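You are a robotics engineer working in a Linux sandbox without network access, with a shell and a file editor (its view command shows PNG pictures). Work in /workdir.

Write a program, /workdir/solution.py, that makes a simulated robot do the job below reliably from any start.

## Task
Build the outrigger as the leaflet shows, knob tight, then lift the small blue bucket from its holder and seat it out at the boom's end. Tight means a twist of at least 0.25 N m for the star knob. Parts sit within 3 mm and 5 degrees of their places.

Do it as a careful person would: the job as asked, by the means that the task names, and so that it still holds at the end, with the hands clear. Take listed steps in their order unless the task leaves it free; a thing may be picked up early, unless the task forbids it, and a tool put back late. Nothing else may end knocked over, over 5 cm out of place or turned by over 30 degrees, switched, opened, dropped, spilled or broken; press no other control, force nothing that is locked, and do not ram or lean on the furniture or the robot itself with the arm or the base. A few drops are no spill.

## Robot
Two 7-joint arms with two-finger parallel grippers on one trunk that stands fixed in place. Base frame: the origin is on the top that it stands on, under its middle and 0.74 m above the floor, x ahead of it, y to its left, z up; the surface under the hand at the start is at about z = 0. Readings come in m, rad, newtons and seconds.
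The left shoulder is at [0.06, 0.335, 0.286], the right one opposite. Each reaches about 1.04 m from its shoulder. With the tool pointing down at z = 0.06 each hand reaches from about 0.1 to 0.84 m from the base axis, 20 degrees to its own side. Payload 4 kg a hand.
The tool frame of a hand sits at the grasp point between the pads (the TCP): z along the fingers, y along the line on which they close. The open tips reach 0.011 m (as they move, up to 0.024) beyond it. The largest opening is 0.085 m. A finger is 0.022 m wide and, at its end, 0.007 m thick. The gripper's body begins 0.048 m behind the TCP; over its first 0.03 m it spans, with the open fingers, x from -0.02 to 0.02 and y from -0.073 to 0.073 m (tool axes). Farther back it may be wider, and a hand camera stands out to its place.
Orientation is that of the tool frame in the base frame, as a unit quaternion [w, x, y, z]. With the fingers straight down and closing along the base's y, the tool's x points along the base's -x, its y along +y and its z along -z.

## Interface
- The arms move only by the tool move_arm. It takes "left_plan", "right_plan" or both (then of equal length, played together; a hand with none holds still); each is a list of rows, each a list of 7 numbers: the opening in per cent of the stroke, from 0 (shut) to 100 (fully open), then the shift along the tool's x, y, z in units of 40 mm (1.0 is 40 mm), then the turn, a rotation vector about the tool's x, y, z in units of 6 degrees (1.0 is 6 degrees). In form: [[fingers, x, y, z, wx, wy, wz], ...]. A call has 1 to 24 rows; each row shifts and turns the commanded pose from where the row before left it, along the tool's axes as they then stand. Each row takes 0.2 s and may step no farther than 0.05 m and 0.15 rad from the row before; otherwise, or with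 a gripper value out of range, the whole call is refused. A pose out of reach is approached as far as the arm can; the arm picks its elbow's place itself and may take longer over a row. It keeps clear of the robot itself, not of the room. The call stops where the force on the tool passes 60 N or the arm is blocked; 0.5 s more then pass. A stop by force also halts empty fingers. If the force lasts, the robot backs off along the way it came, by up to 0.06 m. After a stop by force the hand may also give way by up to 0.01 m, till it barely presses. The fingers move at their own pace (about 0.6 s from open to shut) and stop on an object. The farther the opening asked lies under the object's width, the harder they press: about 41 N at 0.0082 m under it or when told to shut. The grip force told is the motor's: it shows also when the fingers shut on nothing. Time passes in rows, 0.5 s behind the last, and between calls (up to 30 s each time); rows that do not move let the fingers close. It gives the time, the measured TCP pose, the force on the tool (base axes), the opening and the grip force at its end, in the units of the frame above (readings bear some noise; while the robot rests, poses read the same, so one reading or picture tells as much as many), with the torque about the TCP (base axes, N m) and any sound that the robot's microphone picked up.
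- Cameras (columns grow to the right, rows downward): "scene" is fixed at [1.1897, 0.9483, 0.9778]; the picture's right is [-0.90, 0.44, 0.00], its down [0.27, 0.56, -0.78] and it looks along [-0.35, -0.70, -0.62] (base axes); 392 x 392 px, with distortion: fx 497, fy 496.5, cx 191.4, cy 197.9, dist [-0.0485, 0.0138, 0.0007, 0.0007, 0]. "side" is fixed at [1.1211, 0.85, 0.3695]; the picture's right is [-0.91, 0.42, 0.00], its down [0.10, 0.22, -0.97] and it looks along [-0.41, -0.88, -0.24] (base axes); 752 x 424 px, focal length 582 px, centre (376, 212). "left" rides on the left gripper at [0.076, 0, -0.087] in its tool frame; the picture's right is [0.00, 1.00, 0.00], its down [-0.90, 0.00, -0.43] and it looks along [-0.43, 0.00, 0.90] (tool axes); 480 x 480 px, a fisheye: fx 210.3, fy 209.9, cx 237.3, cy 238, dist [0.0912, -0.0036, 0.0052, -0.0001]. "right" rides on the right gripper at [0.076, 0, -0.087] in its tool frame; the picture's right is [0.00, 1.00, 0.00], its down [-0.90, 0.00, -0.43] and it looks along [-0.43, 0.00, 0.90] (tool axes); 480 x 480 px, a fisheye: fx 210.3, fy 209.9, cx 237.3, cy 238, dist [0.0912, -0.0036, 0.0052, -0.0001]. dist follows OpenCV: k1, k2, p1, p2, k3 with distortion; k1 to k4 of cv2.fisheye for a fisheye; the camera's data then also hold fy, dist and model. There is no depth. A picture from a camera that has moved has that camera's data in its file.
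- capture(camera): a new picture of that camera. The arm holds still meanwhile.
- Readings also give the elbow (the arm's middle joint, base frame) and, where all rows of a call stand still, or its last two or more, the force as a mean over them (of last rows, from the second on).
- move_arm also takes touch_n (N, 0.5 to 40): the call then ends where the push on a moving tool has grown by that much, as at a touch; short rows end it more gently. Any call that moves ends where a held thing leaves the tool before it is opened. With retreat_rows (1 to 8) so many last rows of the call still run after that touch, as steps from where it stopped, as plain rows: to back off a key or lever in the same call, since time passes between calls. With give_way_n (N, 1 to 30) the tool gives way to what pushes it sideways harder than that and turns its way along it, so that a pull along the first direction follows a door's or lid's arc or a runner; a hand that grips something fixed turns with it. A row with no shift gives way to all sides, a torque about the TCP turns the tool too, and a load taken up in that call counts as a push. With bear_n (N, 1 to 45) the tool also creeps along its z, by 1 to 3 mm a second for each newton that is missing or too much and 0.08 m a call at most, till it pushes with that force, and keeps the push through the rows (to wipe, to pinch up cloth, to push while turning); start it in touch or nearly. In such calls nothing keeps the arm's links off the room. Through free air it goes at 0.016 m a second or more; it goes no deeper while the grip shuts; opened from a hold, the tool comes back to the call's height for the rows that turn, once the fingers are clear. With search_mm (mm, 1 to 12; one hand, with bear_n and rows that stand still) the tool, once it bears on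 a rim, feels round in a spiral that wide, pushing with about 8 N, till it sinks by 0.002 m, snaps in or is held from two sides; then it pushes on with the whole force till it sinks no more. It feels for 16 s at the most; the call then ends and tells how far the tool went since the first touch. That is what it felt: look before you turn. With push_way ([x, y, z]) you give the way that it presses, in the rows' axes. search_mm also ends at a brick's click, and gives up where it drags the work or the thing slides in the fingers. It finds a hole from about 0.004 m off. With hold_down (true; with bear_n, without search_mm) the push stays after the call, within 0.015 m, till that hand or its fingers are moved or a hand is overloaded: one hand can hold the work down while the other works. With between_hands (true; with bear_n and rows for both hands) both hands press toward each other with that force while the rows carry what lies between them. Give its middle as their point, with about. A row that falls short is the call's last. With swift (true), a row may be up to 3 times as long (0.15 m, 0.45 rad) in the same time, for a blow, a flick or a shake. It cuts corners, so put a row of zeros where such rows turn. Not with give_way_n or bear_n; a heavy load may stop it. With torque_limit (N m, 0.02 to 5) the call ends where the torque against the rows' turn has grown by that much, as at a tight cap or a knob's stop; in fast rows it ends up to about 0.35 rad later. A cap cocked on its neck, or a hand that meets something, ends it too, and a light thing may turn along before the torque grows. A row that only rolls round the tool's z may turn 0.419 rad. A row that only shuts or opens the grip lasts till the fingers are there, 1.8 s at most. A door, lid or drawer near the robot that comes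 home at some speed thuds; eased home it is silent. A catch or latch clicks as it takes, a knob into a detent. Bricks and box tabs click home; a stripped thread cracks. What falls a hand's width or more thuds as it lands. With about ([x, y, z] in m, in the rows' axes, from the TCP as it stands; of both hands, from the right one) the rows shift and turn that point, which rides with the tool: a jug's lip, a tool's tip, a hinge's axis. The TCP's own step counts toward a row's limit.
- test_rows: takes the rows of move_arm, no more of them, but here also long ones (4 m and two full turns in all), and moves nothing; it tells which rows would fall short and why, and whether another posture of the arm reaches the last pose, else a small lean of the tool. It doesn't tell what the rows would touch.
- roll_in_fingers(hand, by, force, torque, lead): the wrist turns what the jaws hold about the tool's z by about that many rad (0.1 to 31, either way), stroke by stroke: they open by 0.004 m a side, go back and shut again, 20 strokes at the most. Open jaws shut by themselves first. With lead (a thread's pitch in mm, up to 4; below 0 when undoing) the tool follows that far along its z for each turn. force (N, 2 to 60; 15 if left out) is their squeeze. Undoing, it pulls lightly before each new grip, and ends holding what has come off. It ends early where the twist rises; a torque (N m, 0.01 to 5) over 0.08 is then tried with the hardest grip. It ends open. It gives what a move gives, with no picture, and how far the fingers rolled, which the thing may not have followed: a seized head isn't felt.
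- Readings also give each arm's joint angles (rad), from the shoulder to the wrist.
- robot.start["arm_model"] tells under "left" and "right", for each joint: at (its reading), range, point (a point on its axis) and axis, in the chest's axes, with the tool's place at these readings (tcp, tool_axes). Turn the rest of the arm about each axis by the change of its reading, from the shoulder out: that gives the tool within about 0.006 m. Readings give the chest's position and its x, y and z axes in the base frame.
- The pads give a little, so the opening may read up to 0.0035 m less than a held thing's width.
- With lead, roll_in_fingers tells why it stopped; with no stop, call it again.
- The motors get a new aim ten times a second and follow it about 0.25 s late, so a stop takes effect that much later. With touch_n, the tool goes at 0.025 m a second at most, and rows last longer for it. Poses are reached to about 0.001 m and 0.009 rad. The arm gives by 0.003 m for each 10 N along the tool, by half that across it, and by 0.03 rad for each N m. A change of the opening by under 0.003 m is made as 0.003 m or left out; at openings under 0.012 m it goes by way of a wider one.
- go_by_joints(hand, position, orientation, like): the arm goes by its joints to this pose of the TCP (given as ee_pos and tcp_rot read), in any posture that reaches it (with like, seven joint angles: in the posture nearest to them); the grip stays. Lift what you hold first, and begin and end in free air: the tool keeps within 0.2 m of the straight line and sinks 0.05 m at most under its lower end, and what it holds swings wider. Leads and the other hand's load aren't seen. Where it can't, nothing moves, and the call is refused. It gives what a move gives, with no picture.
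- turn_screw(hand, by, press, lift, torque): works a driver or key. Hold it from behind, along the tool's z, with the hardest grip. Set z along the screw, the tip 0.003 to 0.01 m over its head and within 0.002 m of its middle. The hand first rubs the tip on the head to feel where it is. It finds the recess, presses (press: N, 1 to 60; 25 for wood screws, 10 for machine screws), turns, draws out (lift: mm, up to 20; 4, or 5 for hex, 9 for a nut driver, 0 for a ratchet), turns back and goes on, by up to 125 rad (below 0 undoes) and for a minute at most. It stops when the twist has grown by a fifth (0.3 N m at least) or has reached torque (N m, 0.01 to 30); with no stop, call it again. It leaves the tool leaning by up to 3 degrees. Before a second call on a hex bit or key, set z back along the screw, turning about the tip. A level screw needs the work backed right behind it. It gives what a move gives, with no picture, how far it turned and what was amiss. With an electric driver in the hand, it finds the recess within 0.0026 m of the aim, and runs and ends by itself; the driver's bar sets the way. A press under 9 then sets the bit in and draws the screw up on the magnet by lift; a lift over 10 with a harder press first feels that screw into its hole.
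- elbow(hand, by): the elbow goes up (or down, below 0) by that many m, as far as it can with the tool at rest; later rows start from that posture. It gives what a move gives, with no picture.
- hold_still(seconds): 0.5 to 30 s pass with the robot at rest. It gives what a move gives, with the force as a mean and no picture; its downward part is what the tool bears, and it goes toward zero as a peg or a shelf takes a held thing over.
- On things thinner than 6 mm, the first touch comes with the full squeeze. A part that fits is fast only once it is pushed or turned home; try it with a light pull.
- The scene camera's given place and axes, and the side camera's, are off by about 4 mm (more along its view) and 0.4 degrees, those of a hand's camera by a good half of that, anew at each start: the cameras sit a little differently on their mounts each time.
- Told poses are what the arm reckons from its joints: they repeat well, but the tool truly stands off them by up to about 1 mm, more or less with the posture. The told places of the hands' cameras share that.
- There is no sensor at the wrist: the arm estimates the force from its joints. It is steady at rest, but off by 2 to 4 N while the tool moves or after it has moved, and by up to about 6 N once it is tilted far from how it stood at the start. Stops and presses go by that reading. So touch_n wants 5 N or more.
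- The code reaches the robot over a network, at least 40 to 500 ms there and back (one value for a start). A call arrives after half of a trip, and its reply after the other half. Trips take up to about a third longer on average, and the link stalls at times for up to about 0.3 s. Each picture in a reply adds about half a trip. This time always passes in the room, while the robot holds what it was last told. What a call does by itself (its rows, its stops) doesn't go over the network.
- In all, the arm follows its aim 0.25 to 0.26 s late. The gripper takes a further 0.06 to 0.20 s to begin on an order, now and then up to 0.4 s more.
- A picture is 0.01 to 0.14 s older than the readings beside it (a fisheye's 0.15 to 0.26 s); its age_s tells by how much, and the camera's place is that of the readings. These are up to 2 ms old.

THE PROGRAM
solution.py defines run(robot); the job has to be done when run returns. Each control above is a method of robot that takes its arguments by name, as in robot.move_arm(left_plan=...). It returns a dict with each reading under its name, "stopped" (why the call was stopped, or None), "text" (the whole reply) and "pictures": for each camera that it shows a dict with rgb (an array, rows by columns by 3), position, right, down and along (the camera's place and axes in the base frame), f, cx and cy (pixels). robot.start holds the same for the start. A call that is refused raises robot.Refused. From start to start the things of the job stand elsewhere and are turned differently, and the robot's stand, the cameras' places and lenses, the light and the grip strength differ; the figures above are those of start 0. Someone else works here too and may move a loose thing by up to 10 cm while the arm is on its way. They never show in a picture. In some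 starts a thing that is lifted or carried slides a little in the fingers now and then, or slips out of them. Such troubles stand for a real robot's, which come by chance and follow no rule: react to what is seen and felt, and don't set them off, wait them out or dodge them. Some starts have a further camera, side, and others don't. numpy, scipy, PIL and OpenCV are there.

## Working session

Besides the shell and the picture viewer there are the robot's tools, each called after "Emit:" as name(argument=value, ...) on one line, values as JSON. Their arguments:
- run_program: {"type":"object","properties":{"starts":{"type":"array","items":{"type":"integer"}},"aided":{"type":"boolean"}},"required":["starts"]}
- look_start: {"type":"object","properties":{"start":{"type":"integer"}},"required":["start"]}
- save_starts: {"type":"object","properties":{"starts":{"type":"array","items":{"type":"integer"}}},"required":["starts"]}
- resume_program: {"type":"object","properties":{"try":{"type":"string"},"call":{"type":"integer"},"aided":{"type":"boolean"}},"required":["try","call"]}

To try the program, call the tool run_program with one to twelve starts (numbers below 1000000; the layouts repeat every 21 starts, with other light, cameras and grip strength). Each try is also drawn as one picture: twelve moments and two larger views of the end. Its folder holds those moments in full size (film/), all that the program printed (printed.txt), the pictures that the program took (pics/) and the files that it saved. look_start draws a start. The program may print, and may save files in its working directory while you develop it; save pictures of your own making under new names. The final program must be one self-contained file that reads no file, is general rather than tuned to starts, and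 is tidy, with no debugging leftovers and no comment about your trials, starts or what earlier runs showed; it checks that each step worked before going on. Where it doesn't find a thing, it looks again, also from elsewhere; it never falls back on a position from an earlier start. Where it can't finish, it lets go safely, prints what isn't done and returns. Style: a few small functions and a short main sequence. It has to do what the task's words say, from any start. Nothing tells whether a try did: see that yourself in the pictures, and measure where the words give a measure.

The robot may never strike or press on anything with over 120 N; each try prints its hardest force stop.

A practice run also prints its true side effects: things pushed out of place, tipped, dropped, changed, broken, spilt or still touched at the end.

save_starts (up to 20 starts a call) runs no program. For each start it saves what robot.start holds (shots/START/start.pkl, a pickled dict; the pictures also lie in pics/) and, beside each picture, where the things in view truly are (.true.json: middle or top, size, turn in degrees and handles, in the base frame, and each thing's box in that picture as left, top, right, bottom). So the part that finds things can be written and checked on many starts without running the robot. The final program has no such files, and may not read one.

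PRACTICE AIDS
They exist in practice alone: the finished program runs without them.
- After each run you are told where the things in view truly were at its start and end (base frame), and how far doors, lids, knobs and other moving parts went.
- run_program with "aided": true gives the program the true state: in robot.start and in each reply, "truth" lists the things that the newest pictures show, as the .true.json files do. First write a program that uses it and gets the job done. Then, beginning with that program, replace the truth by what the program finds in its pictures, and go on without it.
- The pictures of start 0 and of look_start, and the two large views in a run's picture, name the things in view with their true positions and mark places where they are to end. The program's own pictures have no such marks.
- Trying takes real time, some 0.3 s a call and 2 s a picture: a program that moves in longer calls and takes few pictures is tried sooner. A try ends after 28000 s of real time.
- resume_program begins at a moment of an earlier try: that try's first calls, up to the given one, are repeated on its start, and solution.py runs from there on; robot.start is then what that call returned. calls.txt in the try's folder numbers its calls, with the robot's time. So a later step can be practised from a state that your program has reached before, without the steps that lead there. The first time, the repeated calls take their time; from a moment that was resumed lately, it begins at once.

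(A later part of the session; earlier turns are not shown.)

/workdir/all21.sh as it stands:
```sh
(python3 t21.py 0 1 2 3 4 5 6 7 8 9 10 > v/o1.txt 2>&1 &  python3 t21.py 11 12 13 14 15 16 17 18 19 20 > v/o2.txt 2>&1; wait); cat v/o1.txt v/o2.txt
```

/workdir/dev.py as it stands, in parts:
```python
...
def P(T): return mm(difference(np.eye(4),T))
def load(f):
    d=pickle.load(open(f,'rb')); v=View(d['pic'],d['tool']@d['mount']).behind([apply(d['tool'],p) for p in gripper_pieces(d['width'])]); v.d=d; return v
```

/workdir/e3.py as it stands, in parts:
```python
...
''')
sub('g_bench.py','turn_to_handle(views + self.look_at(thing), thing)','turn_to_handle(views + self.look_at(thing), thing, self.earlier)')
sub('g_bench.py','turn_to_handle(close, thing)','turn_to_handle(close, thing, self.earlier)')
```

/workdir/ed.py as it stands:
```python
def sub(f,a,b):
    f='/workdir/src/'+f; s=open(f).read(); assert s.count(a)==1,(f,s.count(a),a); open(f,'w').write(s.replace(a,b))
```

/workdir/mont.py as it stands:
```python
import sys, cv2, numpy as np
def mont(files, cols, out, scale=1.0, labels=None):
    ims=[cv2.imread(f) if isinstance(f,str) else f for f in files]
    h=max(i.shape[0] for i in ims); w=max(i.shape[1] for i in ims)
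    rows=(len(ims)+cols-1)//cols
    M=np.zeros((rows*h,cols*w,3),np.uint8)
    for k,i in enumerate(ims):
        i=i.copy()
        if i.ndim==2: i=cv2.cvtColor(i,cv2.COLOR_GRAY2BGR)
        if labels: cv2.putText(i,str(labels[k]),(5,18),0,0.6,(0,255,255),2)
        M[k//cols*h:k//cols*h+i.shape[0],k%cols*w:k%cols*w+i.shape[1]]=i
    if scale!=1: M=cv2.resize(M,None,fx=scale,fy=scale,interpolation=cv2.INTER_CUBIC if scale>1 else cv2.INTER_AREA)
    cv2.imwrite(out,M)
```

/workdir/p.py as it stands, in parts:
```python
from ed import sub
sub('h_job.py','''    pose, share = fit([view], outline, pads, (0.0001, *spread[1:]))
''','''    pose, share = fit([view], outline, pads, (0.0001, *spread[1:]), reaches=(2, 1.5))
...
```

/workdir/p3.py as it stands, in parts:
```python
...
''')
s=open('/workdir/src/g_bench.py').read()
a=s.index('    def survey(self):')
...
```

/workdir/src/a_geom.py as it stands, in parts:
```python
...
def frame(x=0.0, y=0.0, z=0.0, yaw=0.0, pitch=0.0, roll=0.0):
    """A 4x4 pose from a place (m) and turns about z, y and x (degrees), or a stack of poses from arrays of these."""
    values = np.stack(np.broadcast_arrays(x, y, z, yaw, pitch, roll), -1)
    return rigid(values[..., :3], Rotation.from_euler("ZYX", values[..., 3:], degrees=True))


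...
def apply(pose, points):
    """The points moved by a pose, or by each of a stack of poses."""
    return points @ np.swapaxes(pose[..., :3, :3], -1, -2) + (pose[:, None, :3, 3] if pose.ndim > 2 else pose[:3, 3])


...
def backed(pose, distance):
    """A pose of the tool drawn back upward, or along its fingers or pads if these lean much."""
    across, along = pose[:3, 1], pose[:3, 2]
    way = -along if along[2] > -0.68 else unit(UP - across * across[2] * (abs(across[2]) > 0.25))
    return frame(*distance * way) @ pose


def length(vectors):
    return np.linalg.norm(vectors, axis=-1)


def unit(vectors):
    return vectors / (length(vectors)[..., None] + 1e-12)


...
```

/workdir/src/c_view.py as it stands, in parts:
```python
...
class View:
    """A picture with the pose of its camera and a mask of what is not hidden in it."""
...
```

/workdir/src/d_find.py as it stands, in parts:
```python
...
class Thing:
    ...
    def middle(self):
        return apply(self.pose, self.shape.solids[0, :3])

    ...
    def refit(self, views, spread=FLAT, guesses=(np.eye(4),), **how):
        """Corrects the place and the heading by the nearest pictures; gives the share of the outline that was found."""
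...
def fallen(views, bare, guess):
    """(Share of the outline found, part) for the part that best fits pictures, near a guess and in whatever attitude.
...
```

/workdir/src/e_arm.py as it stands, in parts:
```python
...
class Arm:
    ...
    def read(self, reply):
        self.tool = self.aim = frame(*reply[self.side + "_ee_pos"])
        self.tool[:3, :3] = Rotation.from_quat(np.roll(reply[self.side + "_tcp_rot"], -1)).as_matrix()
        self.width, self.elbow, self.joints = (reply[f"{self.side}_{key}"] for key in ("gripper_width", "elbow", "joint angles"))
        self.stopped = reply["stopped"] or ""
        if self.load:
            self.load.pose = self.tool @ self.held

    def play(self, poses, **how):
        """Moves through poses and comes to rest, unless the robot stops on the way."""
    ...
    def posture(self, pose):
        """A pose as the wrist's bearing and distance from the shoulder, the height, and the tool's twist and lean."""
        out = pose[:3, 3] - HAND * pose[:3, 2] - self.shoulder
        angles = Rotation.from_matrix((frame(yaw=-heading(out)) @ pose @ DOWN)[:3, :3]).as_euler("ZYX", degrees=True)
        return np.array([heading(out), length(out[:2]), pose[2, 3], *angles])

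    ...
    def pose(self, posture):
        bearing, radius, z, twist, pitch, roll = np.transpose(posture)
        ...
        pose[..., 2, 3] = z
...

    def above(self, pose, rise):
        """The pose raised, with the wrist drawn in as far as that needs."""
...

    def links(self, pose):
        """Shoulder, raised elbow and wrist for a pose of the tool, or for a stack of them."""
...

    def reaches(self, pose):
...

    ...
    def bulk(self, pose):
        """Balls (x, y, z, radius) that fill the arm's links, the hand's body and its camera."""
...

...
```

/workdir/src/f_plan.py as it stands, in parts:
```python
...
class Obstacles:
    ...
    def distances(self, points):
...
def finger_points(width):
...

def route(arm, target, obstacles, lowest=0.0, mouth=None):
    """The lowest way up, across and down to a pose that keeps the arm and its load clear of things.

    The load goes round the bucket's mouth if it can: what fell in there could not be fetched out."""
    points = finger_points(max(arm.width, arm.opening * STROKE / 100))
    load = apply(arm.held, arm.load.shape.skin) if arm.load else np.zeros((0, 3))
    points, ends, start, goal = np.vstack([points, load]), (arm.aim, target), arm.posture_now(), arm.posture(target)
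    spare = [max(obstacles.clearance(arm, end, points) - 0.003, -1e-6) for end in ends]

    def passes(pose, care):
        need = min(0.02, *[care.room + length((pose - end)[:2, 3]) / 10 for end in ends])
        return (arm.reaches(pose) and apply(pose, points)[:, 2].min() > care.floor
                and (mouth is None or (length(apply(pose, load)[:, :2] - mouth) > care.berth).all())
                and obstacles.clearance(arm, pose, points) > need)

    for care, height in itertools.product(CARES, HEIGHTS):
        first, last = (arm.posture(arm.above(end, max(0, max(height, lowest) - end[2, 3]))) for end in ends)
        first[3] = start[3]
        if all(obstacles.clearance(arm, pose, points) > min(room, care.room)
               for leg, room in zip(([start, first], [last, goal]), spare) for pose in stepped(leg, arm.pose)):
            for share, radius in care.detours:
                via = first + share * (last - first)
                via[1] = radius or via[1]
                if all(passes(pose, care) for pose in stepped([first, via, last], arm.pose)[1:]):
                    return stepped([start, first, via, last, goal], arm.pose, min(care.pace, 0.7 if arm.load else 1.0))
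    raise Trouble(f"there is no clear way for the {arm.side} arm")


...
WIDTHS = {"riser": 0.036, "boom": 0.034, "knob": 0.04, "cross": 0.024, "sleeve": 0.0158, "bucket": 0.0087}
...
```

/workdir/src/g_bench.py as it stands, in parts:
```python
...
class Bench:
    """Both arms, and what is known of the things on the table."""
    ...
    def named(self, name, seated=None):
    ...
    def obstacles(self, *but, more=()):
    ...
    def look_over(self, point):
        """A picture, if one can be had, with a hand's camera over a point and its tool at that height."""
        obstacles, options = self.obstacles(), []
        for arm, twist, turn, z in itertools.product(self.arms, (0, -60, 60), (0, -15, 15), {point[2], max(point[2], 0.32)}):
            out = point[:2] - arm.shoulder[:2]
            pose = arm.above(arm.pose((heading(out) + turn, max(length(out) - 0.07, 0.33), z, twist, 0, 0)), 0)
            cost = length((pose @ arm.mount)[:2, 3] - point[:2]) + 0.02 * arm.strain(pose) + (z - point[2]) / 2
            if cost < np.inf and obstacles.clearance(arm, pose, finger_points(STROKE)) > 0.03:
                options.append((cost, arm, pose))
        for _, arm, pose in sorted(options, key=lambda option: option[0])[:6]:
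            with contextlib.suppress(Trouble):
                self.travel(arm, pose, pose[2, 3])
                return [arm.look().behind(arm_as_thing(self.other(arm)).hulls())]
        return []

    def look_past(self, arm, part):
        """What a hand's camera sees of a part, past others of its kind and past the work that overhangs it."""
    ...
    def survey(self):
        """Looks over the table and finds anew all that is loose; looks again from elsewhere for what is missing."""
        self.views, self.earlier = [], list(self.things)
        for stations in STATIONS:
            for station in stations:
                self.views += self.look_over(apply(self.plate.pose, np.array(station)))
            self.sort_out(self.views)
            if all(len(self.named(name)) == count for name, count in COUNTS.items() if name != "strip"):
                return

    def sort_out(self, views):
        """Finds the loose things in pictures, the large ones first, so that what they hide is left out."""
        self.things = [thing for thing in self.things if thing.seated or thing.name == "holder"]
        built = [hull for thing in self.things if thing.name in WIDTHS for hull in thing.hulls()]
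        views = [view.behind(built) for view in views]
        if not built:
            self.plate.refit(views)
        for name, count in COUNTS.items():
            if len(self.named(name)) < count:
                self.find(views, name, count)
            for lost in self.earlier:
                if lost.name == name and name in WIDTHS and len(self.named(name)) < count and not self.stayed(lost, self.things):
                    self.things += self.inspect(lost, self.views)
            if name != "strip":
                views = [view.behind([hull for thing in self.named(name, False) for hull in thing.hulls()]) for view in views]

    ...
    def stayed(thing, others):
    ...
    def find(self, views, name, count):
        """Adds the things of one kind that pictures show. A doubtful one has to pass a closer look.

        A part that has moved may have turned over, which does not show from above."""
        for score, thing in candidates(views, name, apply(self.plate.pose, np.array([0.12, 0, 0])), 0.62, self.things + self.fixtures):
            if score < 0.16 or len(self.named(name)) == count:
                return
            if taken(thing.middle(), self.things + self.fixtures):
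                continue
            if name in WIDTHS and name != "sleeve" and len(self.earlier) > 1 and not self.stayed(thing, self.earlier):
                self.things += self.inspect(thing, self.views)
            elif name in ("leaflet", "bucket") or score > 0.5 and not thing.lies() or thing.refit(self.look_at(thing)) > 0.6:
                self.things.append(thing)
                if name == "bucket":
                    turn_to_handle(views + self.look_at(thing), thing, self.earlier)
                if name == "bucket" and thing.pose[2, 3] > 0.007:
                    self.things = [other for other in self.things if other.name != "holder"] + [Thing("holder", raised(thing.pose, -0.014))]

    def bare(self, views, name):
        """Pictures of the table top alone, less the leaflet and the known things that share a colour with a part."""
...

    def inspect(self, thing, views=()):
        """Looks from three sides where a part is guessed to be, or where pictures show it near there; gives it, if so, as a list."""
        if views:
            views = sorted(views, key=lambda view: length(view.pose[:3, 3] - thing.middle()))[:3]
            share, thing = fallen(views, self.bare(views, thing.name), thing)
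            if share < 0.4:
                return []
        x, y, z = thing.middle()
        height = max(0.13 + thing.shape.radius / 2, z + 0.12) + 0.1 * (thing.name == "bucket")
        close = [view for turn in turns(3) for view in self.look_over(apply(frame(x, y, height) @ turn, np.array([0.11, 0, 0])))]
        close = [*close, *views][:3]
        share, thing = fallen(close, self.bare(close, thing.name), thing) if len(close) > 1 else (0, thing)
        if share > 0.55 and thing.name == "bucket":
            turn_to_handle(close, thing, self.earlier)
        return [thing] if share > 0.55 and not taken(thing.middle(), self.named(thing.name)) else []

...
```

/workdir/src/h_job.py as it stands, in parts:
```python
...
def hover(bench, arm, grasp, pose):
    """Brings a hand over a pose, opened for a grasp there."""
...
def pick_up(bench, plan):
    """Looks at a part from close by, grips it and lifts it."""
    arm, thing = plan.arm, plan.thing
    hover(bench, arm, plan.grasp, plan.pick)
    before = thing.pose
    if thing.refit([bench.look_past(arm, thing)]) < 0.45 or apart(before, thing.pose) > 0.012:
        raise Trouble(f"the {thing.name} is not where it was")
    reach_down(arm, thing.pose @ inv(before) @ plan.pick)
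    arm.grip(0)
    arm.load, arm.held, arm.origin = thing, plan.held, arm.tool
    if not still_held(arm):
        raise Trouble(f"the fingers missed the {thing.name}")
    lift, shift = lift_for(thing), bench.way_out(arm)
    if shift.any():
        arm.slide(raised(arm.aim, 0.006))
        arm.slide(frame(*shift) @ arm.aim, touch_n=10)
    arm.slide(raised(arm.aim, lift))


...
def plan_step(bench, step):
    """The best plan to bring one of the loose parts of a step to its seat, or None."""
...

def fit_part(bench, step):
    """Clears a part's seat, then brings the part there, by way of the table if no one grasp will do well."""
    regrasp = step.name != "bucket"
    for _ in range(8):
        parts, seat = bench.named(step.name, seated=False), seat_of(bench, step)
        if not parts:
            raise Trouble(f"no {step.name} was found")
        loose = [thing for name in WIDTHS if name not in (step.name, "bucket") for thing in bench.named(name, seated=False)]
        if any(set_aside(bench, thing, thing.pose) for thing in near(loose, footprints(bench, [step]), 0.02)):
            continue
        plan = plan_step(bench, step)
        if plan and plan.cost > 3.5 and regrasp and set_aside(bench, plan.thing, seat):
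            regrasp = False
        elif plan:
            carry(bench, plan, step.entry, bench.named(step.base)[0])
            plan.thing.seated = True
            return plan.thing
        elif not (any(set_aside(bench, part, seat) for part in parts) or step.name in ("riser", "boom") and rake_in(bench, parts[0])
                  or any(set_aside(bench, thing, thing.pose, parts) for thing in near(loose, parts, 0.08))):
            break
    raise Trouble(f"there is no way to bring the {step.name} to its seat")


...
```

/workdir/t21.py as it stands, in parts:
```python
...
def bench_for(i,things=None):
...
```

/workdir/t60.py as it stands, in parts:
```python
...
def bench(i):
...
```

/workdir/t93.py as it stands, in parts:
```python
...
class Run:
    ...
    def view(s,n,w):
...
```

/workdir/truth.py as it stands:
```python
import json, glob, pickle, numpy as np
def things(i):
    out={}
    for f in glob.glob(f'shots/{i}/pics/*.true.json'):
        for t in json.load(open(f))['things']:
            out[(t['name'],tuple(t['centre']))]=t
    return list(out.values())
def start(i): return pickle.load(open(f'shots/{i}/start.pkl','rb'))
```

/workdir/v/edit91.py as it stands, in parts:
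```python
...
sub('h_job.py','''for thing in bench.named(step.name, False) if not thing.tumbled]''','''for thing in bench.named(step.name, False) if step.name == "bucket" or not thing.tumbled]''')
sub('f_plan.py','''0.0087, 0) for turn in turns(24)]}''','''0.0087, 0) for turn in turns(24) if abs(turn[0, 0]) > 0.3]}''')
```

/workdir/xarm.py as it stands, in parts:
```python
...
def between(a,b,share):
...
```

```bash
cd /workdir; sed -n 60,100p t21.py; cat sv.py | head -50; cat dev.py; sed -n 398,412p runs/046_start3014/log.txt | cut -c1-170 | head -0; grep -n "plan_step sleeve" runs/046_start3014/log.txt | cut -c1-200
```

```text
dev.rake_in=rake
def bench_for(i,things=None):
    r=R(); r.start=start(i); b=Bench(r); b.plate=Thing('plate',PL[i%21]); b.plate.seated=True
    b.fixtures.append(Thing("limits", b.plate.pose, LIMITS))
    b.things=[b.plate]
    n=sum(len(b.look_over(apply(b.plate.pose,np.array(s)))) for s in STATIONS[0])
    if n<5: out.append(f'views {n}')
    b.things=[b.plate]+(things or true_things(i if i<42 else i%21))
    if not b.named('holder'): b.things.append(Thing('holder',raised(b.named('bucket')[0].pose,-.014)))
    return b
def whole(i,things=None):
    t0=time.time(); out.clear(); rows[0]=0; b=bench_for(i,things); ok=True
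    try:
        for st in STEPS:
            p=fit_part(b,st)
            if st.name=='knob': tighten(b,p)
    except Trouble as e: out.append('FAIL '+str(e)); ok=False
    return ok,f"{i} "+' | '.join(out)+f' ({time.time()-t0:.0f}s, {rows[0]} rows)',b
if __name__=='__main__':
    for i in map(int,sys.argv[1:]): print(whole(i)[1],flush=True)
from dev import *
from truth import *
PL=pickle.load(open('/workdir/plates.pkl','rb'))
def survey(i,run='018'):
    first,S=pickle.load(open(f'/workdir/runs/{run}_start{i}/survey.pkl','rb'))
    def mk(p,T,c):
        v=View(p,T); v.clear=np.float32(c); return v
    return [mk(*x) for x in first],[mk(*x) for x in S]
NAME={'riser block':'riser','boom':'boom','carrier cross':'cross','small bucket':'bucket','guide sleeve':'sleeve','star knob':'knob','outrigger leaflet':'leaflet','peg strip':'strip','small bucket holder':'holder'}
def true_things(i):
    out=[]
    for t in things(i):
        if t['name'] in NAME:
            n=NAME[t['name']]; T=frame(*t['centre'][:2],t['foot_top_z'][0],t['yaw'])
            if n=='sleeve' and t['centre'][2]<.02: T=T@frame(yaw=90)@LYING
            out.append(Thing(n,T))
    return out
import pickle, sys, time, glob, os, collections
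for f in sorted(glob.glob('/workdir/src/[a-z]_*.py')): exec(compile(open(f).read(), f, 'exec'))
np.set_printoptions(precision=2,suppress=True,linewidth=200)
sys.path.insert(0,'/workdir')
from mont import mont
def draw(view, items, scale=3, crop=None, gamma=0.8):
    im=(255*(view.picture['rgb'][...,::-1]/255.)**gamma).astype(np.uint8)
    im=im.copy(); edge=cv2.morphologyEx((view.clear>0).astype(np.uint8),cv2.MORPH_GRADIENT,np.ones((2,2)))>0
    im[edge]=(im[edge]*0.5+[100,0,100]).astype(np.uint8)
    im=cv2.resize(im,None,fx=scale,fy=scale,interpolation=cv2.INTER_CUBIC)
    for shape,pose in items:
        if isinstance(shape,str): shape=SHAPES[shape]
        pts=shape.outline(apply(inv(pose),view.pose[:3,3]))[0].mean(1) if shape.edges else shape.skin
        for p in view.pixels(apply(pose,pts)):
            cv2.circle(im,tuple(np.round(((p+.5)*scale-.5)*8).clip(-1e5,1e5).astype(int).tolist()),8 if scale>1 else 2,(0,255,0),-1,cv2.LINE_AA,3)
    if crop: im=im[crop[1]*scale:crop[3]*scale,crop[0]*scale:crop[2]*scale]
    return im
def mm(d): return np.r_[d[:3]*1000,np.degrees(d[3:])]
def P(T): return mm(difference(np.eye(4),T))
def load(f):
    d=pickle.load(open(f,'rb')); v=View(d['pic'],d['tool']@d['mount']).behind([apply(d['tool'],p) for p in gripper_pieces(d['width'])]); v.d=d; return v
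327:plan_step sleeve left cost 0.0 pick [-50.76   0.34   0.06 -19.86   0.    -0.  ] place [-41.59   0.48   0.13  -3.55   0.     0.  ] [0.1s]
347:plan_step sleeve right cost 0.3 pick [ 70.93   0.66   0.06  38.85 -10.    -0.  ] place [ 50.62   0.52   0.13   4.23 -10.     0.  ] [0.1s]
369:plan_step sleeve left cost 1.8 pick [   1.91    0.59    0.03 -132.58  -35.     -0.  ] place [-55.78   0.58   0.12 -19.37  55.    -0.  ] [0.1s]
```

```bash
cd /workdir; cat > t106.py <<'E'
import t21
from t21 import *
pl,things,views=pickle.load(open('runs/046_start3014/survey08.pkl','rb'))
b=bench_for(3014%21); b.plate.pose=pl; b.things=[]
for n,p,s in things:
    t=Thing(n,p); t.seated=s; b.things.append(t)
b.plate=b.named('plate')[0]
pic,vp,*_=pickle.load(open('runs/046_start3014/fit72.pkl','rb'))
L,Rr=b.arms
L.opening=L.wide=40; L.span=.0158
L.play([vp@inv(L.mount)]); L.play([L.above(L.aim,.2-L.aim[2,3])]); L.width=.0337
print(L.posture(L.aim), P(L.aim))
obs=b.obstacles()
def clear(pose):
    balls=L.bulk(pose); d=obs.distances(balls[:,:3])-balls[:,3]; return d.min().round(3), d.argmin(), obs.distances(apply(pose,finger_points(.034))).min().round(3), L.reaches(pose)
for r in (0,.03,.06,.1,.14,.2,.26): print(r,L.posture(L.above(L.aim,r)),clear(L.above(L.aim,r)), L.links(L.above(L.aim,r))[2])
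for st in STATIONS[0]:
    t=time.time(); keep=[(a.tool,a.joints) for a in b.arms]; r=b.look_over(apply(pl,np.array(st))); print(st,len(r),round(time.time()-t,1),[P(a.tool)[:3].round() for a in b.arms])
E
python3 t106.py
```

```text
[-56.21   0.59   0.2  -18.62  54.17  -0.14] [ 319.8    84.51  200.   -108.93   83.21   55.78]
0 [-56.21   0.59   0.2  -18.62  54.17  -0.14] (np.float64(0.033), np.int64(0), np.float64(0.052), np.True_) [ 0.39 -0.16  0.38]
0.03 [-56.21   0.59   0.23 -18.62  54.17  -0.14] (np.float64(0.032), np.int64(0), np.float64(0.081), np.False_) [ 0.39 -0.16  0.41]
0.06 [-56.21   0.59   0.26 -18.62  54.17  -0.14] (np.float64(0.032), np.int64(0), np.float64(0.111), np.False_) [ 0.39 -0.16  0.44]
0.1 [-56.21   0.59   0.3  -18.62  54.17  -0.14] (np.float64(0.031), np.int64(0), np.float64(0.15), np.False_) [ 0.39 -0.16  0.48]
0.14 [-56.21   0.59   0.34 -18.62  54.17  -0.14] (np.float64(0.031), np.int64(0), np.float64(0.19), np.False_) [ 0.39 -0.16  0.52]
0.2 [-56.21   0.59   0.4  -18.62  54.17  -0.14] (np.float64(0.031), np.int64(0), np.float64(0.244), np.False_) [ 0.39 -0.16  0.58]
0.26 [-56.21   0.59   0.46 -18.62  54.17  -0.14] (np.float64(0.031), np.int64(0), np.float64(0.244), np.False_) [ 0.39 -0.16  0.64]
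(-0.22, -0.08, 0.32) 1 18.1 [array([320.,  85., 200.]), array([ 656., -195.,  320.])]
(0.04, -0.1, 0.32) 1 4.4 [array([320.,  85., 200.]), array([498., -22., 320.])]
(0.28, -0.06, 0.32) 0 15.2 [array([320.,  85., 200.]), array([498., -22., 320.])]
(0.48, 0.0, 0.32) 0 26.1 [array([320.,  85., 200.]), array([498., -22., 320.])]
(0.15, 0.14, 0.32) 0 20.9 [array([320.,  85., 200.]), array([498., -22., 320.])]
```

```bash
cd /workdir; cp -r src old/src_046; python3 - <<'E'
from ed import sub
sub('f_plan.py','''def route(arm, target, obstacles, lowest=0.0, mouth=None):''','''def aloft(arm, pose, height):
    """The posture at a height over a pose, with the tool's lean eased as far as the wrist needs."""
    posture = arm.posture(arm.above(pose, max(0, height - pose[2, 3])))
    eased = (posture * (1, 1, 1, 1, share, share) for share in np.linspace(1, 0, 11))
    return next((option for option in eased if height <= pose[2, 3] or arm.reaches(arm.pose(option))), posture)


def route(arm, target, obstacles, lowest=0.0, mouth=None):''')
sub('f_plan.py','''        first, last = (arm.posture(arm.above(end, max(0, max(height, lowest) - end[2, 3]))) for end in ends)
''','''        first, last = (aloft(arm, end, max(height, lowest)) for end in ends)
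''')
sub('g_bench.py','''        """A picture, if one can be had, with a hand's camera over a point and its tool at that height."""
        obstacles, options = self.obstacles(), []
        for arm, twist, turn, z in itertools.product(self.arms, (0, -60, 60), (0, -15, 15), {point[2], max(point[2], 0.32)}):
''','''        """A picture, if one can be had, with a hand's camera over a point and its tool at that height.

        Until the leaflet is found, the hands stay above its height."""
        obstacles, options, high = self.obstacles(), [], max(point[2], 0.32)
        heights = {point[2], high} if self.named("leaflet") else {high}
        for arm, twist, turn, z in itertools.product(self.arms, (0, -60, 60), (0, -15, 15), heights):
''')
sub('g_bench.py','''                if lost.name == name and name in WIDTHS and len(self.named(name)) < count and not self.stayed(lost, self.things):
                    self.things += self.inspect(lost, self.views)
''','''                if lost.name == name != "strip" and len(self.named(name)) < count and not self.stayed(lost, self.things):
                    self.things += [lost] if name == "leaflet" else self.inspect(lost, self.views)
''')
sub('g_bench.py','''    def inspect(self, thing, views=()):''','''    def best_views(self, views, thing):
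        """The three pictures that show a part best: from near by, from the side, and with nothing in between."""
        def rank(view):
            ray = view.pose[:3, 3] - thing.middle()
            hidden = self.obstacles().distances(thing.middle() + np.outer(np.linspace(0.2, 0.9, 30), ray)).min() < 0.001
            return length(ray) + 0.2 * (unit(ray)[2] > 0.955) + hidden
        return sorted(views, key=rank)[:3]

    def inspect(self, thing, views=()):''')
sub('g_bench.py','''        close = [*close, *views][:3]
''','''        close = self.best_views([*close, *views], thing)
''')
E
python3 t106.py; cat t105.py | head -40; ls runs/046_start4049 | grep fallen; grep -E "fallen|TROUBLE" runs/046_start4049/log.txt | cut -c1-200 | head
```

```text
[-56.21   0.59   0.2  -18.62  54.17  -0.14] [ 319.8    84.51  200.   -108.93   83.21   55.78]
0 [-56.21   0.59   0.2  -18.62  54.17  -0.14] (np.float64(0.033), np.int64(0), np.float64(0.052), np.True_) [ 0.39 -0.16  0.38]
0.03 [-56.21   0.59   0.23 -18.62  54.17  -0.14] (np.float64(0.032), np.int64(0), np.float64(0.081), np.False_) [ 0.39 -0.16  0.41]
0.06 [-56.21   0.59   0.26 -18.62  54.17  -0.14] (np.float64(0.032), np.int64(0), np.float64(0.111), np.False_) [ 0.39 -0.16  0.44]
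0.1 [-56.21   0.59   0.3  -18.62  54.17  -0.14] (np.float64(0.031), np.int64(0), np.float64(0.15), np.False_) [ 0.39 -0.16  0.48]
0.14 [-56.21   0.59   0.34 -18.62  54.17  -0.14] (np.float64(0.031), np.int64(0), np.float64(0.19), np.False_) [ 0.39 -0.16  0.52]
0.2 [-56.21   0.59   0.4  -18.62  54.17  -0.14] (np.float64(0.031), np.int64(0), np.float64(0.244), np.False_) [ 0.39 -0.16  0.58]
0.26 [-56.21   0.59   0.46 -18.62  54.17  -0.14] (np.float64(0.031), np.int64(0), np.float64(0.244), np.False_) [ 0.39 -0.16  0.64]
(-0.22, -0.08, 0.32) 1 0.3 [array([315.,  75., 340.]), array([ 656., -195.,  320.])]
(0.04, -0.1, 0.32) 1 0.3 [array([420., 330., 340.]), array([498., -22., 320.])]
(0.28, -0.06, 0.32) 1 0.1 [array([420., 330., 340.]), array([320., 100., 320.])]
(0.48, 0.0, 0.32) 1 0.3 [array([-329.,  719.,  380.]), array([160., 190., 320.])]
(0.15, 0.14, 0.32) 1 0.4 [array([271., -14., 320.]), array([ 408., -423.,  340.])]
from dev import *
import re
FLIP=frame(z=.018,roll=180)
def data():
  D=[]
  for f in sorted(glob.glob('runs/0[234]*/log.txt')):
    d=os.path.dirname(f); tilt=0
    for l in open(f):
        m=re.match(r'fallen\[\d+\] knob.*TRUE tilt (\S+)',l)
        if m: tilt=float(m[1])
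        if l.startswith(('hold[','DROP')) and 'knob' in l: tilt=None if tilt else 0
        m=re.match(r'refit\[(\d+)\] knob share (\S+) moved \[(.*?)\] at \[(.*?)\]( ERR \[(.*?)\])?',l)
        if m and os.path.exists(f'{d}/fit{int(m[1]):02d}.pkl'):
            x=pickle.load(open(f'{d}/fit{int(m[1]):02d}.pkl','rb'))
            if len(x)!=6: continue
            pic,T,clear,_,before,after=x
            if float(m[2])<.45 or abs(after[2,2])<.99 or after[2,3]>.035 or T[2,3]>.2: continue
            v=View(pic,T); v.clear=np.float32(clear); D.append((d[5:],int(m[1]),tilt,v,before))
  return D
if __name__=='__main__':
  R=[]
  for d,n,tilt,v,before in data():
    up=before if before[2,2]>0 else before@FLIP; s=[Thing('knob',p).refit([v],guesses=GUESSES['knob']) for p in (up,up@FLIP)]
    R.append(s[0]-s[1])
    if s[0]-s[1]<.05 or tilt or before[2,2]<0: print(d,n,tilt,'est',round(before[2,2]),np.round(s,2),'camz',round(v.pose[2,3],3))
  print(len(R),np.percentile(R,[0,5,25,50,100]))
fallen14.pkl
fallen15.pkl
fallen26.pkl
fallen27.pkl
fit14_fallen_boom.jpg
fit15_fallen_boom.jpg
fit26_fallen_knob.jpg
fit27_fallen_knob.jpg
set_aside TROUBLE the boom is not where it was
fit_part TROUBLE the boom is not where it was
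fallen[14] boom 3 views share 0.95 [ -67. -126.    6.] tilt 0 slopes [-0. -0.] up TRUE tilt 0 err [ 0. -0. -0.]
fallen[15] boom 3 views share 1.02 [ -68. -125.    6.] tilt 0 slopes [ 0. -0.] up TRUE tilt 0 err [-0. -1. -1.]
fit_part TROUBLE the held thing left the tool
fallen[26] knob 3 views share 1.04 [-372. -101.    9.] tilt 180 slopes [-0.  0.] T TRUE tilt 180 err [ 0. -1.  0.]
fallen[27] knob 3 views share 1.01 [-371. -101.    9.] tilt 0 slopes [0. 0.] up TRUE tilt 180 err [ 0. -0. -0.]
fit_part TROUBLE the knob is not on its seat
tighten TROUBLE the knob did not come tight
```

```bash
cd /workdir; cat > t107.py <<'E'
import t21
from t21 import *
import importlib
def mk(p,T,c):
    v=View(p,T); v.clear=np.float32(c); return v
A=pickle.load(open('runs/046_start4049/fallen26.pkl','rb')); Bq=pickle.load(open('runs/046_start4049/fallen27.pkl','rb'))
views={tuple(x[1][:3,3].round(4)):mk(*x) for x in Bq[0]+A[0]}
b=bench_for(4049%21); b.things=[Thing(n,p) for n,p in Bq[3]]; b.plate=b.named('plate')[0]; b.earlier=[]
t=Thing('knob',Bq[2]); 
for k,v in views.items(): r=v.pose[:3,3]-t.middle(); print(np.round(k,2),round(length(r),2),round(unit(r)[2],3))
c=b.best_views(list(views.values()),t); print([v.pose[:3,3].round(2) for v in c])
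pickle.dump(([(v.picture,v.pose,v.clear) for v in c],b.plate.pose,Bq[3],Bq[2]),open('v/t107.pkl','wb'))
E
python3 t107.py; python3 - <<'E'
from dev import *
V,pl,known,guess=pickle.load(open('v/t107.pkl','rb'))
def mk(p,T,c):
    v=View(p,T); v.clear=np.float32(c); return v
c=[mk(*x) for x in V]; b=Bench.__new__(Bench); b.things=[Thing(n,p) for n,p in known]; b.plate=Thing('plate',pl); b.earlier=[]
s,t=fallen(c,b.bare(c,'knob'),Thing('knob',guess)); print(s,t.pose[2,2])
E
bash all21.sh | cut -c1-260
```

```text
[ 0.73 -0.56  0.41] 0.4 0.995
[ 0.64 -0.4   0.23] 0.3 0.748
[ 0.67 -0.58  0.41] 0.4 0.996
[ 0.69 -0.44  0.41] 0.43 0.936
[ 0.72 -0.18  0.41] 0.58 0.697
[ 0.47 -0.07  0.41] 0.7 0.572
[array([ 0.69, -0.44,  0.41]), array([ 0.72, -0.18,  0.41]), array([ 0.73, -0.56,  0.41])]
0.976829268292683 0.9999999999999999
0 rise:r c0.8 | boom:r c1.8 t15 | settle:r c0.4 t0 r0 | knob:r c0.3 t10 | cros:l c0.0 | slee:l c0.0 | slee:l c0.3 t10 | slee:l c1.1 t20 | slee:r c1.4 t30 | buck:r c0.4 (4s, 1357 rows)
1 slee>TABLE:r c0.1 | rise:r c0.1 | boom:l c0.2 | settle:l c0.0 t0 r0 | knob:r c0.7 t20 | cros:r c0.0 | slee:l c0.0 | slee:l c0.0 | slee:l c0.0 | slee:r c1.8 t30 | buck:r c0.3 (6s, 1889 rows)
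2 rise:l c0.0 | slee>TABLE:l c0.0 | boom:l c0.2 | settle:l c0.0 t0 r0 | knob:l c3.5 t50 | cros:r c0.0 | slee:r c0.0 | slee:l c0.0 | slee:l c0.0 | slee:l c0.7 t15 | buck:r c0.3 (4s, 1713 rows)
3 rise:r c0.1 | boom>TABLE:r c6.3 t12 r7 | boom:r c0.5 | settle:r c0.4 t0 r0 | knob:r c0.6 t10 | slee>TABLE:l c0.0 | cros:l c0.0 | slee:l c0.0 | slee:l c0.0 | slee:l c0.3 t10 | slee:r c0.3 t10 | buck:r c0.4 (5s, 1664 rows)
4 rise:r c0.1 | boom:r c1.0 t15 | settle:l c0.0 t0 r0 | knob:r c0.0 | cros:r c0.0 | slee:r c0.0 | slee:l c0.0 | slee:l c0.0 | slee:l c0.0 | buck:r c0.2 (5s, 1737 rows)
5 rise:l c0.1 | boom:r c0.7 | settle:l c0.1 t0 r0 | knob:r c0.5 t15 | cros:l c0.0 | slee:r c0.0 | slee:r c0.0 | slee:r c0.0 | slee:l c1.5 t30 | buck:r c1.2 (4s, 1591 rows)
6 rise:r c0.4 t10 | boom>TABLE:r c4.9 r9 | boom:r c1.1 t10 | settle:r c0.4 t0 r0 | knob:r c0.7 t20 | slee>TABLE:l c0.0 | cros:l c0.0 | slee:l c0.0 | slee:r c0.0 | slee:l c0.3 t10 | slee>TABLE:r c1.6 | slee:r c3.0 t25 | buck:r c0.4 (8s, 1862 rows)
7 rise:r c0.1 | slee>TABLE:l c0.0 | boom>TABLE:r c4.2 t17 r7 | boom:r c2.0 r3 | settle:r c0.4 t0 r0 | knob:r c0.8 | slee>TABLE:r c0.0 | cros:l c0.0 | slee:l c0.0 | slee:r c0.0 | slee:r c0.3 t10 | slee:r c2.6 t10 | buck:r c0.4 (6s, 1756 rows)
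8 slee>TABLE:r c0.1 | rise:r c0.1 | boom:r c0.4 | settle:r c0.2 t0 r0 | knob:r c0.0 | cros:r c0.0 | slee:r c0.0 | slee:r c0.0 | slee:r c0.4 t10 | slee:r c0.8 t20 | buck:r c0.4 (3s, 1498 rows)
9 slee>TABLE:r c0.0 | rise:l c0.0 | slee>TABLE:r c0.0 | boom:l c0.2 | settle:l c0.0 t0 r0 | knob:r c0.3 t10 | cros:r c0.0 | slee:l c0.0 | slee:l c0.0 | slee:r c0.0 | slee:l c0.0 | buck:r c0.2 (7s, 1976 rows)
10 rise:l c1.1 | boom:r c1.2 t15 | settle:l c0.6 t0 r0 | knob:l c1.2 t20 | slee>TABLE:r c0.7 | cros:r c0.2 | slee:r c0.0 | slee:r c0.0 | slee:r c0.1 | slee:l c0.3 t10 | buck:r c2.9 (5s, 1718 rows)
11 rise:l c0.0 | slee>TABLE:l c0.0 | boom:l c0.2 | settle:l c0.0 t0 r0 | knob:r c1.2 t20 | cros:r c0.0 | slee:r c0.0 | slee:r c0.0 | slee:r c0.0 | slee:r c0.3 t10 | buck:r c0.2 (5s, 1647 rows)
12 rise:l c0.0 | cros>TABLE:r c0.0 | boom:r c0.5 | settle:l c0.0 t0 r0 | knob:r c0.3 t10 | cros:r c0.0 | slee:r c0.0 | slee:r c0.0 | slee:l c0.0 | slee:r c1.0 t20 | buck:r c0.2 (5s, 1922 rows)
13 rise:r c0.8 | boom>TABLE:r c6.1 t17 r9 | boom:r c1.4 t15 | settle:r c0.4 t0 r0 | knob:r c0.0 | slee>TABLE:r c0.0 | cros:l c0.0 | slee:r c0.0 | slee:r c0.3 t10 | slee:l c0.0 | slee:r c0.6 t10 | buck:r c0.1 (6s, 1704 rows)
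14 rise:l c0.0 | boom:l c1.5 t10 | settle:l c0.0 t0 r0 | knob:r c0.7 t20 | cros:r c0.0 | slee:l c0.0 | slee:l c0.0 | slee:r c0.3 | slee:r c0.3 t10 | buck:r c0.2 (4s, 1613 rows)
15 rise:l c0.2 | boom:r c0.8 | settle:l c0.8 t0 r0 | knob:l c0.0 | cros:r c0.9 t20 | slee:r c0.0 | slee:r c0.0 | slee:r c0.0 | slee:r c0.0 | buck:l c0.4 (4s, 1533 rows)
16 slee>TABLE:l c0.0 | rise:l c0.0 | cros>TABLE:r c0.0 | slee>TABLE:r c0.0 | boom:l c0.2 | settle:l c0.0 t0 r0 | knob:l c0.7 t20 | cros:r c0.0 | slee:l c0.0 | slee:l c0.0 | slee:l c0.0 | slee:l c0.0 | buck:r c0.3 (5s, 1941 rows)
17 rise:r c0.1 | cros>TABLE:l c0.0 | boom>TABLE:r c4.4 t17 r9 | boom:r c0.5 | settle:r c0.4 t0 r0 | knob:r c0.3 t10 | cros:l c0.0 | slee:r c0.3 t10 | slee:l c0.3 t10 | slee:l c0.0 | slee:l c1.3 t30 | buck:r c0.4 (6s, 1770 rows)
18 slee>TABLE:r c0.1 | rise:r c0.2 | slee>TABLE:r c0.3 | boom>TABLE:r c7.1 t17 r9 | boom:r c3.7 t15 r3 | settle:r c0.4 t0 r0 | knob:r c0.3 t10 | cros:l c0.0 | slee:r c0.0 | slee:l c0.3 t10 | slee:r c0.4 | slee:r c0.7 t20 | buck:r c0.4 (5s, 1766 rows)
19 rise:l c0.0 | boom:l c0.2 | settle:l c0.0 t0 r0 | knob:r c0.3 t10 | cros:r c0.0 | slee:r c0.3 t10 | slee:l c0.5 t15 | slee:r c1.0 | slee:r c2.0 t30 | buck:r c0.3 (7s, 1639 rows)
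20 rise:r c0.1 | RAKE 25 t35 gap3.5 | boom>TABLE:r c5.0 r9 | boom:l c0.8 t10 | settle:r c0.4 t0 r0 | knob:r c0.3 t10 | slee>TABLE:l c0.0 | cros:l c0.0 | slee:l c0.3 t10 | slee:l c0.3 t10 | slee:l c0.0 | slee:l c0.6 | buck:r c0.4 (8s, 1706 rows)
```

```bash
cd /workdir; python3 t105.py 2>&1 | tail -30; grep -n "knob" src/b_shapes.py src/d_find.py | cut -c1-220; sed -n '/^def fallen/,/^def turn_to/p' src/d_find.py
```

```text
030_start187 22 0 est 1 [0.74 0.96] camz 0.164
032_start175 24 180.0 est -1 [1.   0.99] camz 0.19
032_start203 25 0.0 est 1 [0.62 0.65] camz 0.184
040_start4007 21 0 est 1 [0.65 0.61] camz 0.177
041_start4006 22 0 est 1 [0.72 0.67] camz 0.184
041_start4012 15 0 est 1 [0.8  0.76] camz 0.182
041_start4033 19 0 est 1 [0.78 0.77] camz 0.183
046_start3026 22 0 est 1 [0.71 0.67] camz 0.186
046_start4049 28 180.0 est 1 [0.67 0.9 ] camz 0.17
129 [-0.23  0.04  0.12  0.16  0.29]
src/b_shapes.py:125:        "knob": Shape([post(0, 0, 0.02, 0, 0.018)], [((lobes, lobes - 0.012 * UP), RED)] + holes([0], 0.004, 0.018)),
src/d_find.py:12:         "knob": ("red", [0.012], [0]),
src/d_find.py:18:# What colours leave open: which way round a thing lies, how the knob's lobes stand, whether the bucket is in its holder.
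src/d_find.py:19:GUESSES = {"boom": turns(2), "knob": turns(18)[:3], "bucket": [frame(z=0.014), frame()]}
src/d_find.py:221:    spins, found = GUESSES["knob"] if name == "knob" else turns(2), []
def fallen(views, bare, guess):
    """(Share of the outline found, part) for the part that best fits pictures, near a guess and in whatever attitude.

    The bare pictures are the same ones with all masked that could be taken for the part."""
    def fitted(pose):
        pose, share = fit(views, shape, pose, FREE, reaches=(10, 6, 4, 2.5, 1.5))
        return share, Thing(name, pose)

    def best(found):
        return max(found, key=lambda pair: pair[0] + likelihood(views, pair[1]))

    name, shape, middle = guess.name, guess.shape, frame(*guess.shape.solids[0, :3])
    spins, found = GUESSES["knob"] if name == "knob" else turns(2), []
    _, first = best(fitted(pose @ spin) for pose in [guess.pose, *rough_poses(bare, name, guess.middle())] for spin in spins)
    for roll, spin in itertools.product(range(0, 360, 30), spins):
        share, free = fitted(first.pose @ middle @ frame(roll=roll) @ spin @ inv(middle))
        level = Thing(name, frame(*free.middle()[:2]) @ free.attitude())
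        free.tumbled, level.tumbled = free.pose[2, 2] < 0.999, level.pose[2, 2] < 0.5
        same = length(apply(free.pose, shape.skin) - apply(level.pose, shape.skin)).max() < 0.006
        found += [(share, free), (max(level.refit(views), share * same) + 0.05, level)]
    return best(found)
```

```bash
cd /workdir; grep -n -A26 "fallen\[27\]" runs/046_start4049/log.txt | cut -c1-190 | sed 's/  */ /g'; ls runs/046_start4049 | grep -i knob
```

```text
138:fallen[27] knob 3 views share 1.01 [-371. -101. 9.] tilt 0 slopes [0. 0.] up TRUE tilt 180 err [ 0. -0. -0.]
139-survey 5 views; plate [ 606.85 -219.86 -0. -0. -0. 89.91]; plate* [0, 0, 0, 0]; riser* [0, 0, 12, 0]; boom* [71, 1, 44, 0]; leaflet [-26, 289, 0, 13]; bucket [-274, 15, 14,
140-plan_step knob right cost 0.5 pick [-22. 0.7 0.03 -6.94 0. 0. ] place [ 6.79 0.55 0.09 18.11 -0. -0. ] [0.3s]
141- #143 t346 move_arm {'right_plan': 15} p[ 709.2 -592.3 77.4] F[-0.2 0. 2. ] w57.8 
142-refit[28] knob share 0.67 moved [-2.3 -0.8 -0. -0. 0. -1. ] at [-372.7 -102.8 0. 0. -0. 35.1] ERR [-1.8 -2.1 -0. ]
143- #145 t348 move_arm {'right_plan': 7} p[ 708.5 -592.1 51.3] F[0.1 0.1 2. ] w57.8 
144- #146 t350 move_arm {'right_plan': 7, 'touch_n': 10} p[ 709.3 -592.6 27. ] F[0. 0.5 0.7] w57.8 
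145- #147 t352 move_arm {'right_plan': 4} p[ 709.5 -592.6 27.1] F[0.1 0.8 1.5] w39.5 
146- #148 t354 move_arm {'right_plan': 7} p[ 709.3 -592.5 46.7] F[0.6 0. 1.2] w39.5 
147-hold[29] knob moved [-0.3 -0.3 2.2 -0.4 0.7 0. ] w 39.5 ERR [-1.4 -2.6 3.2]
148- #150 t359 move_arm {'right_plan': 15} p[ 733.6 -407.4 140.2] F[ 0.4 -0.5 0.6] w39.5 
149- #151 t363 move_arm {'right_plan': 14} p[ 606.6 -265.6 129. ] F[1.3 1. 1.1] w39.5 
150-hold[30] knob moved [-0.1 -0.1 0.1 -0.2 0.4 -0. ] w 39.5 ERR [ 0.6 -2.6 2.6]
151-refit[31] plate share 0.68 moved [ 0.5 0.7 0. 0. -0. 0.1] at [ 0.5 0.7 0. 0. -0. 0.1]
152- #153 t366 move_arm {'right_plan': 7, 'touch_n': 12} p[ 606. -264.2 109.5] F[0. 0.9 1.6] w39.5 
153- #154 t368 move_arm {'right_plan': 7, 'touch_n': 8} p[ 607.3 -264.4 87.4] F[3.3 0.6 2.8] w39.5 
154- #155 t370 move_arm {'right_plan': 4} p[ 606.5 -264.5 86.9] F[0. 0.2 0.5] w57.8 
155- #156 t372 move_arm {'right_plan': 7} p[ 606.1 -264.5 112. ] F[0.2 0.1 0.7] w57.8 
156- #157 t374 move_arm {'right_plan': 8} p[ 606.4 -264.1 142. ] F[-0.2 0.3 0.6] w57.8 
157-refit[32] knob share 0.44 moved [-5.2 -1.7 -0. 0. -0. -0.8] at [-42.8 -4.5 63.3 0. -0. 89.3] ERR [ 2.3 -5.3 7.3]
158-fit_part TROUBLE the knob is not on its seat
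159- #159 t377 move_arm {'right_plan': 10} p[ 606.4 -264.4 200. ] F[-0.1 0.8 0.5] w57.8 
160- #160 t380 move_arm {'right_plan': 10} p[ 537.6 -272.7 246.2] F[0.6 1.1 1.4] w57.8 
161-refit[33] knob share 0.64 moved [ 0.1 -0. -0. -0. -0. 26.7] at [-44.9 -0. 63.3 -0. -0. 26.7] ERR [ 0.2 -0.8 7.3]
162- #162 t384 move_arm {'right_plan': 13} p[ 617.9 -427.3 320.1] F[-0.1 1. 1. ] w57.8 
163- #164 t387 move_arm {'left_plan': 10} p[314.1 75.5 340.9] F[ 3.8 -0.9 -0.4] w42.6 
164- #165 t390 move_arm {'right_plan': 12} p[ 639.8 -196.2 319.3] F[-1.4 1.3 1.8] w57.8 
fit23_knob.jpg
fit24_hold_knob.jpg
fit25_knob.jpg
fit26_fallen_knob.jpg
fit27_fallen_knob.jpg
fit28_knob.jpg
fit29_hold_knob.jpg
fit30_hold_knob.jpg
fit32_knob.jpg
fit33_knob.jpg
```

```bash
cd /workdir; python3 - <<'E'
from ed import sub
import re
s=open('src/g_bench.py').read()
a=s.index('    def best_views('); b=s.index('    def inspect(')
s=s[:a]+s[b:]
s=s.replace("        close = self.best_views([*close, *views], thing)\n","        close = [*close, *views][:3]\n")
open('src/g_bench.py','w').write(s)
sub('h_job.py','''def fit_part(bench, step):''','''def turned_over(bench, plan):
    """Whether a close look shows the knob upside down, which is hard to tell from afar; its pose is then set so."""
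    knob = plan.thing
    hover(bench, plan.arm, plan.grasp, backed(plan.pick, 0.005))
    view, ways = bench.look_past(plan.arm, knob), [Thing("knob", knob.pose @ flip) for flip in (frame(), frame(z=0.018, roll=180))]
    upright, over = (way.refit([view], guesses=GUESSES["knob"]) for way in ways)
    if over > upright + 0.12:
        knob.pose, knob.tumbled = ways[1].pose, True
    return knob.tumbled


def fit_part(bench, step):''')
sub('h_job.py','''        plan = plan_step(bench, step)
        if plan and plan.cost''','''        plan = plan_step(bench, step)
        if plan and step.name == "knob" and bench.earlier[1:] and turned_over(bench, plan):
            continue
        if plan and plan.cost''')
E
sed -n '/^class Thing/,$p' src/b_shapes.py; sed -n '/^def backed/,/^$/p' src/a_geom.py; grep -n "def refit" -A16 src/*.py | head -40
```

```text
def backed(pose, distance):
    """A pose of the tool drawn back upward, or along its fingers or pads if these lean much."""
    across, along = pose[:3, 1], pose[:3, 2]
    way = -along if along[2] > -0.68 else unit(UP - across * across[2] * (abs(across[2]) > 0.25))
    return frame(*distance * way) @ pose

src/d_find.py:50:    def refit(self, views, spread=FLAT, guesses=(np.eye(4),), **how):
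src/d_find.py-51-        """Corrects the place and the heading by the nearest pictures; gives the share of the outline that was found."""
src/d_find.py-52-        nearest, level = sorted(views, key=lambda view: apart(view.pose, self.pose))[:3], frame(*self.pose[:3, 3])
src/d_find.py-53-        outline = Moved(self.shape, inv(level) @ self.pose)
src/d_find.py-54-        level, share = best_fit(nearest, outline, [level @ guess for guess in guesses], spread, **how)
src/d_find.py-55-        self.pose = level @ outline.pose
src/d_find.py-56-        return share
src/d_find.py-57-
src/d_find.py-58-
src/d_find.py-59-def grid(centre, span):
src/d_find.py-60-    steps = CELL * np.arange(-round(span / CELL), round(span / CELL) + 1)
src/d_find.py-61-    return np.stack(np.meshgrid(centre[0] + steps, centre[1] + steps, [0.0], indexing="ij"), -1)[:, :, 0]
src/d_find.py-62-
src/d_find.py-63-
src/d_find.py-64-def evidence(views, points, colours):
src/d_find.py-65-    """From 1 to -1: whether the pictures show these colours at the points. Near pictures count more."""
src/d_find.py-66-    total, weights = 0 * points[..., 0], 1e4
```

```bash
cd /workdir; python3 - <<'E'
from ed import sub
sub('h_job.py','backed(plan.pick, 0.005))\n    view, ways','plan.pick)\n    view, ways')
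sub('h_job.py','bench.earlier[1:] and','bench.earlier and')
sub('g_bench.py','self.views, self.earlier = [], list(self.things)','self.views, self.earlier = [], [thing for thing in self.things if thing is not self.plate]')
sub('g_bench.py','len(self.earlier) > 1 and','self.earlier and')
E
grep -n "earlier" src/*.py | cut -c1-170; cat stub.py stub_chaos.py; cat chaos.py | head -60
```

```text
src/d_find.py:142:def turn_to_handle(views, bucket, earlier):
src/d_find.py:149:    before = [other.pose for other in earlier if other.name == "bucket" and apart(other.pose, bucket.pose) < 0.006]
src/g_bench.py:16:        self.robot, self.things, self.earlier, self.views = robot, [], [], []
src/g_bench.py:107:        self.views, self.earlier = [], [thing for thing in self.things if thing is not self.plate]
src/g_bench.py:125:            for lost in self.earlier:
src/g_bench.py:144:            if name in WIDTHS and name != "sleeve" and self.earlier and not self.stayed(thing, self.earlier):
src/g_bench.py:149:                    turn_to_handle(views + self.look_at(thing), thing, self.earlier)
src/g_bench.py:155:        known = self.things + [thing for thing in self.earlier if not self.named(thing.name) and thing.name != name]
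src/g_bench.py:173:            turn_to_handle(close, thing, self.earlier)
src/h_job.py:283:        if plan and step.name == "knob" and bench.earlier and turned_over(bench, plan):
import sys; sys.path.insert(0,'/workdir')
import wrap
def run(robot): wrap.go(robot)
import sys; sys.path.insert(0,'/workdir')
import chaos
def run(robot): chaos.go(robot,collect=False,most=2,stop=True)
# dev harness: opens the fingers somewhere on the way, to see how dropped parts come to rest
import wrap, dev, os, pickle, numpy as np
from dev import *
from wrap import log
PARTS=['riser','boom','knob','cross','sleeve','bucket']
def go(robot,collect=True,most=4,stop=True):
    S=int(os.getcwd().split('start')[-1]); target=PARTS[S//21%6]; rng=np.random.default_rng(S); n=[0]; armed=[False]
    _carry=dev.carry
    def carry(bench,plan,entry,base=None):
        armed[0]=bool(base) and plan.thing.name==target and n[0]<most
        try: return _carry(bench,plan,entry,base)
        finally: armed[0]=False
    dev.carry=carry
    _play=Arm.play
    def play(arm,poses,**how):
        if armed[0] and arm.load and len(poses)>6 and not how:
            armed[0]=False; n[0]+=1; k=int(len(poses)*rng.uniform(.45,1))
            seq=poses[:k+4]; seq=seq+[seq[-1]]*3; ops=[0]*k+[arm.wide]*(len(seq)-k)
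            for a in range(0,len(seq),24) if len(seq)<=24 else (0,len(seq)-12):
                b=len(seq) if a or len(seq)<=24 else len(seq)-12
                for c in range(a,b,24):
                    part=seq[c:min(c+24,b)]
                    rows=[[o,*(difference(p,q)/ROW).tolist()] for o,p,q in zip(ops[c:],[arm.aim,*part],part)]
                    arm.read(arm.robot.move_arm(**{arm.side+'_plan':rows}))
            log(f'DROP {n[0]} {target} at row {k}/{len(poses)} from {wrap.rel(poses[min(k,len(poses)-1)]@arm.held)}')
            pending[0]=True
            raise Trouble('dropped on purpose')
        return _play(arm,poses,**how)
    Arm.play=play
    pending=[False]
    _survey=Bench.survey
    def survey(b,*a,**k):
        _survey(b,*a,**k)
        if pending[0]:
            pending[0]=False; tn=wrap.TN[target][0]
            tr=[t for t in wrap.SPY[0].all.values() if t['name']==tn]
            log('TRUE',[(wrap.rel(frame(*t['centre']))[:3].tolist(),t.get('foot_top_z'),t.get('yaw')) for t in tr], 'FOUND',len(b.named(target)))
            if collect and len(b.named(target))<COUNTS[target] or collect and target!='sleeve' and abs(tr[0]['centre'][2]-wrap.TN[target][1])>.002:
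                V=[]
                for t in tr[:1]:
                    for T in turns(3): V+=b.look_over(np.array([*t['centre'][:2],max(t['centre'][2],.05)+.19])+apply(T,np.array([.09,0,0])))
                pickle.dump((b.plate.pose,[(t.name,t.pose,t.seated) for t in b.things],[(v.picture,v.pose,v.clear>0) for v in b.views],[(v.picture,v.pose,v.clear>0) for v in V],target,list(wrap.SPY[0].all.values())),open(f'drop{n[0]}.pkl','wb'))
                if len(b.named(target))<COUNTS[target]: raise robot.Refused('collected')
    Bench.survey=survey
    if stop: dev.STEPS_ALL=list(STEPS)
    if stop and PARTS.index(target)>2: dev.tighten=lambda b,k:None if False else _tighten(b,k)
    _do=dev.do_step
    def do_step(b,step):
        if stop and PARTS.index(step.name)>PARTS.index(target): raise robot.Refused('enough')
        return _do(b,step)
    dev.do_step=do_step
    wrap.go(robot)
_tighten=dev.tighten
```

```bash
cd /workdir; cp stub.py solution.py; python3 -c "import dev"
```

```text
(no output)
```

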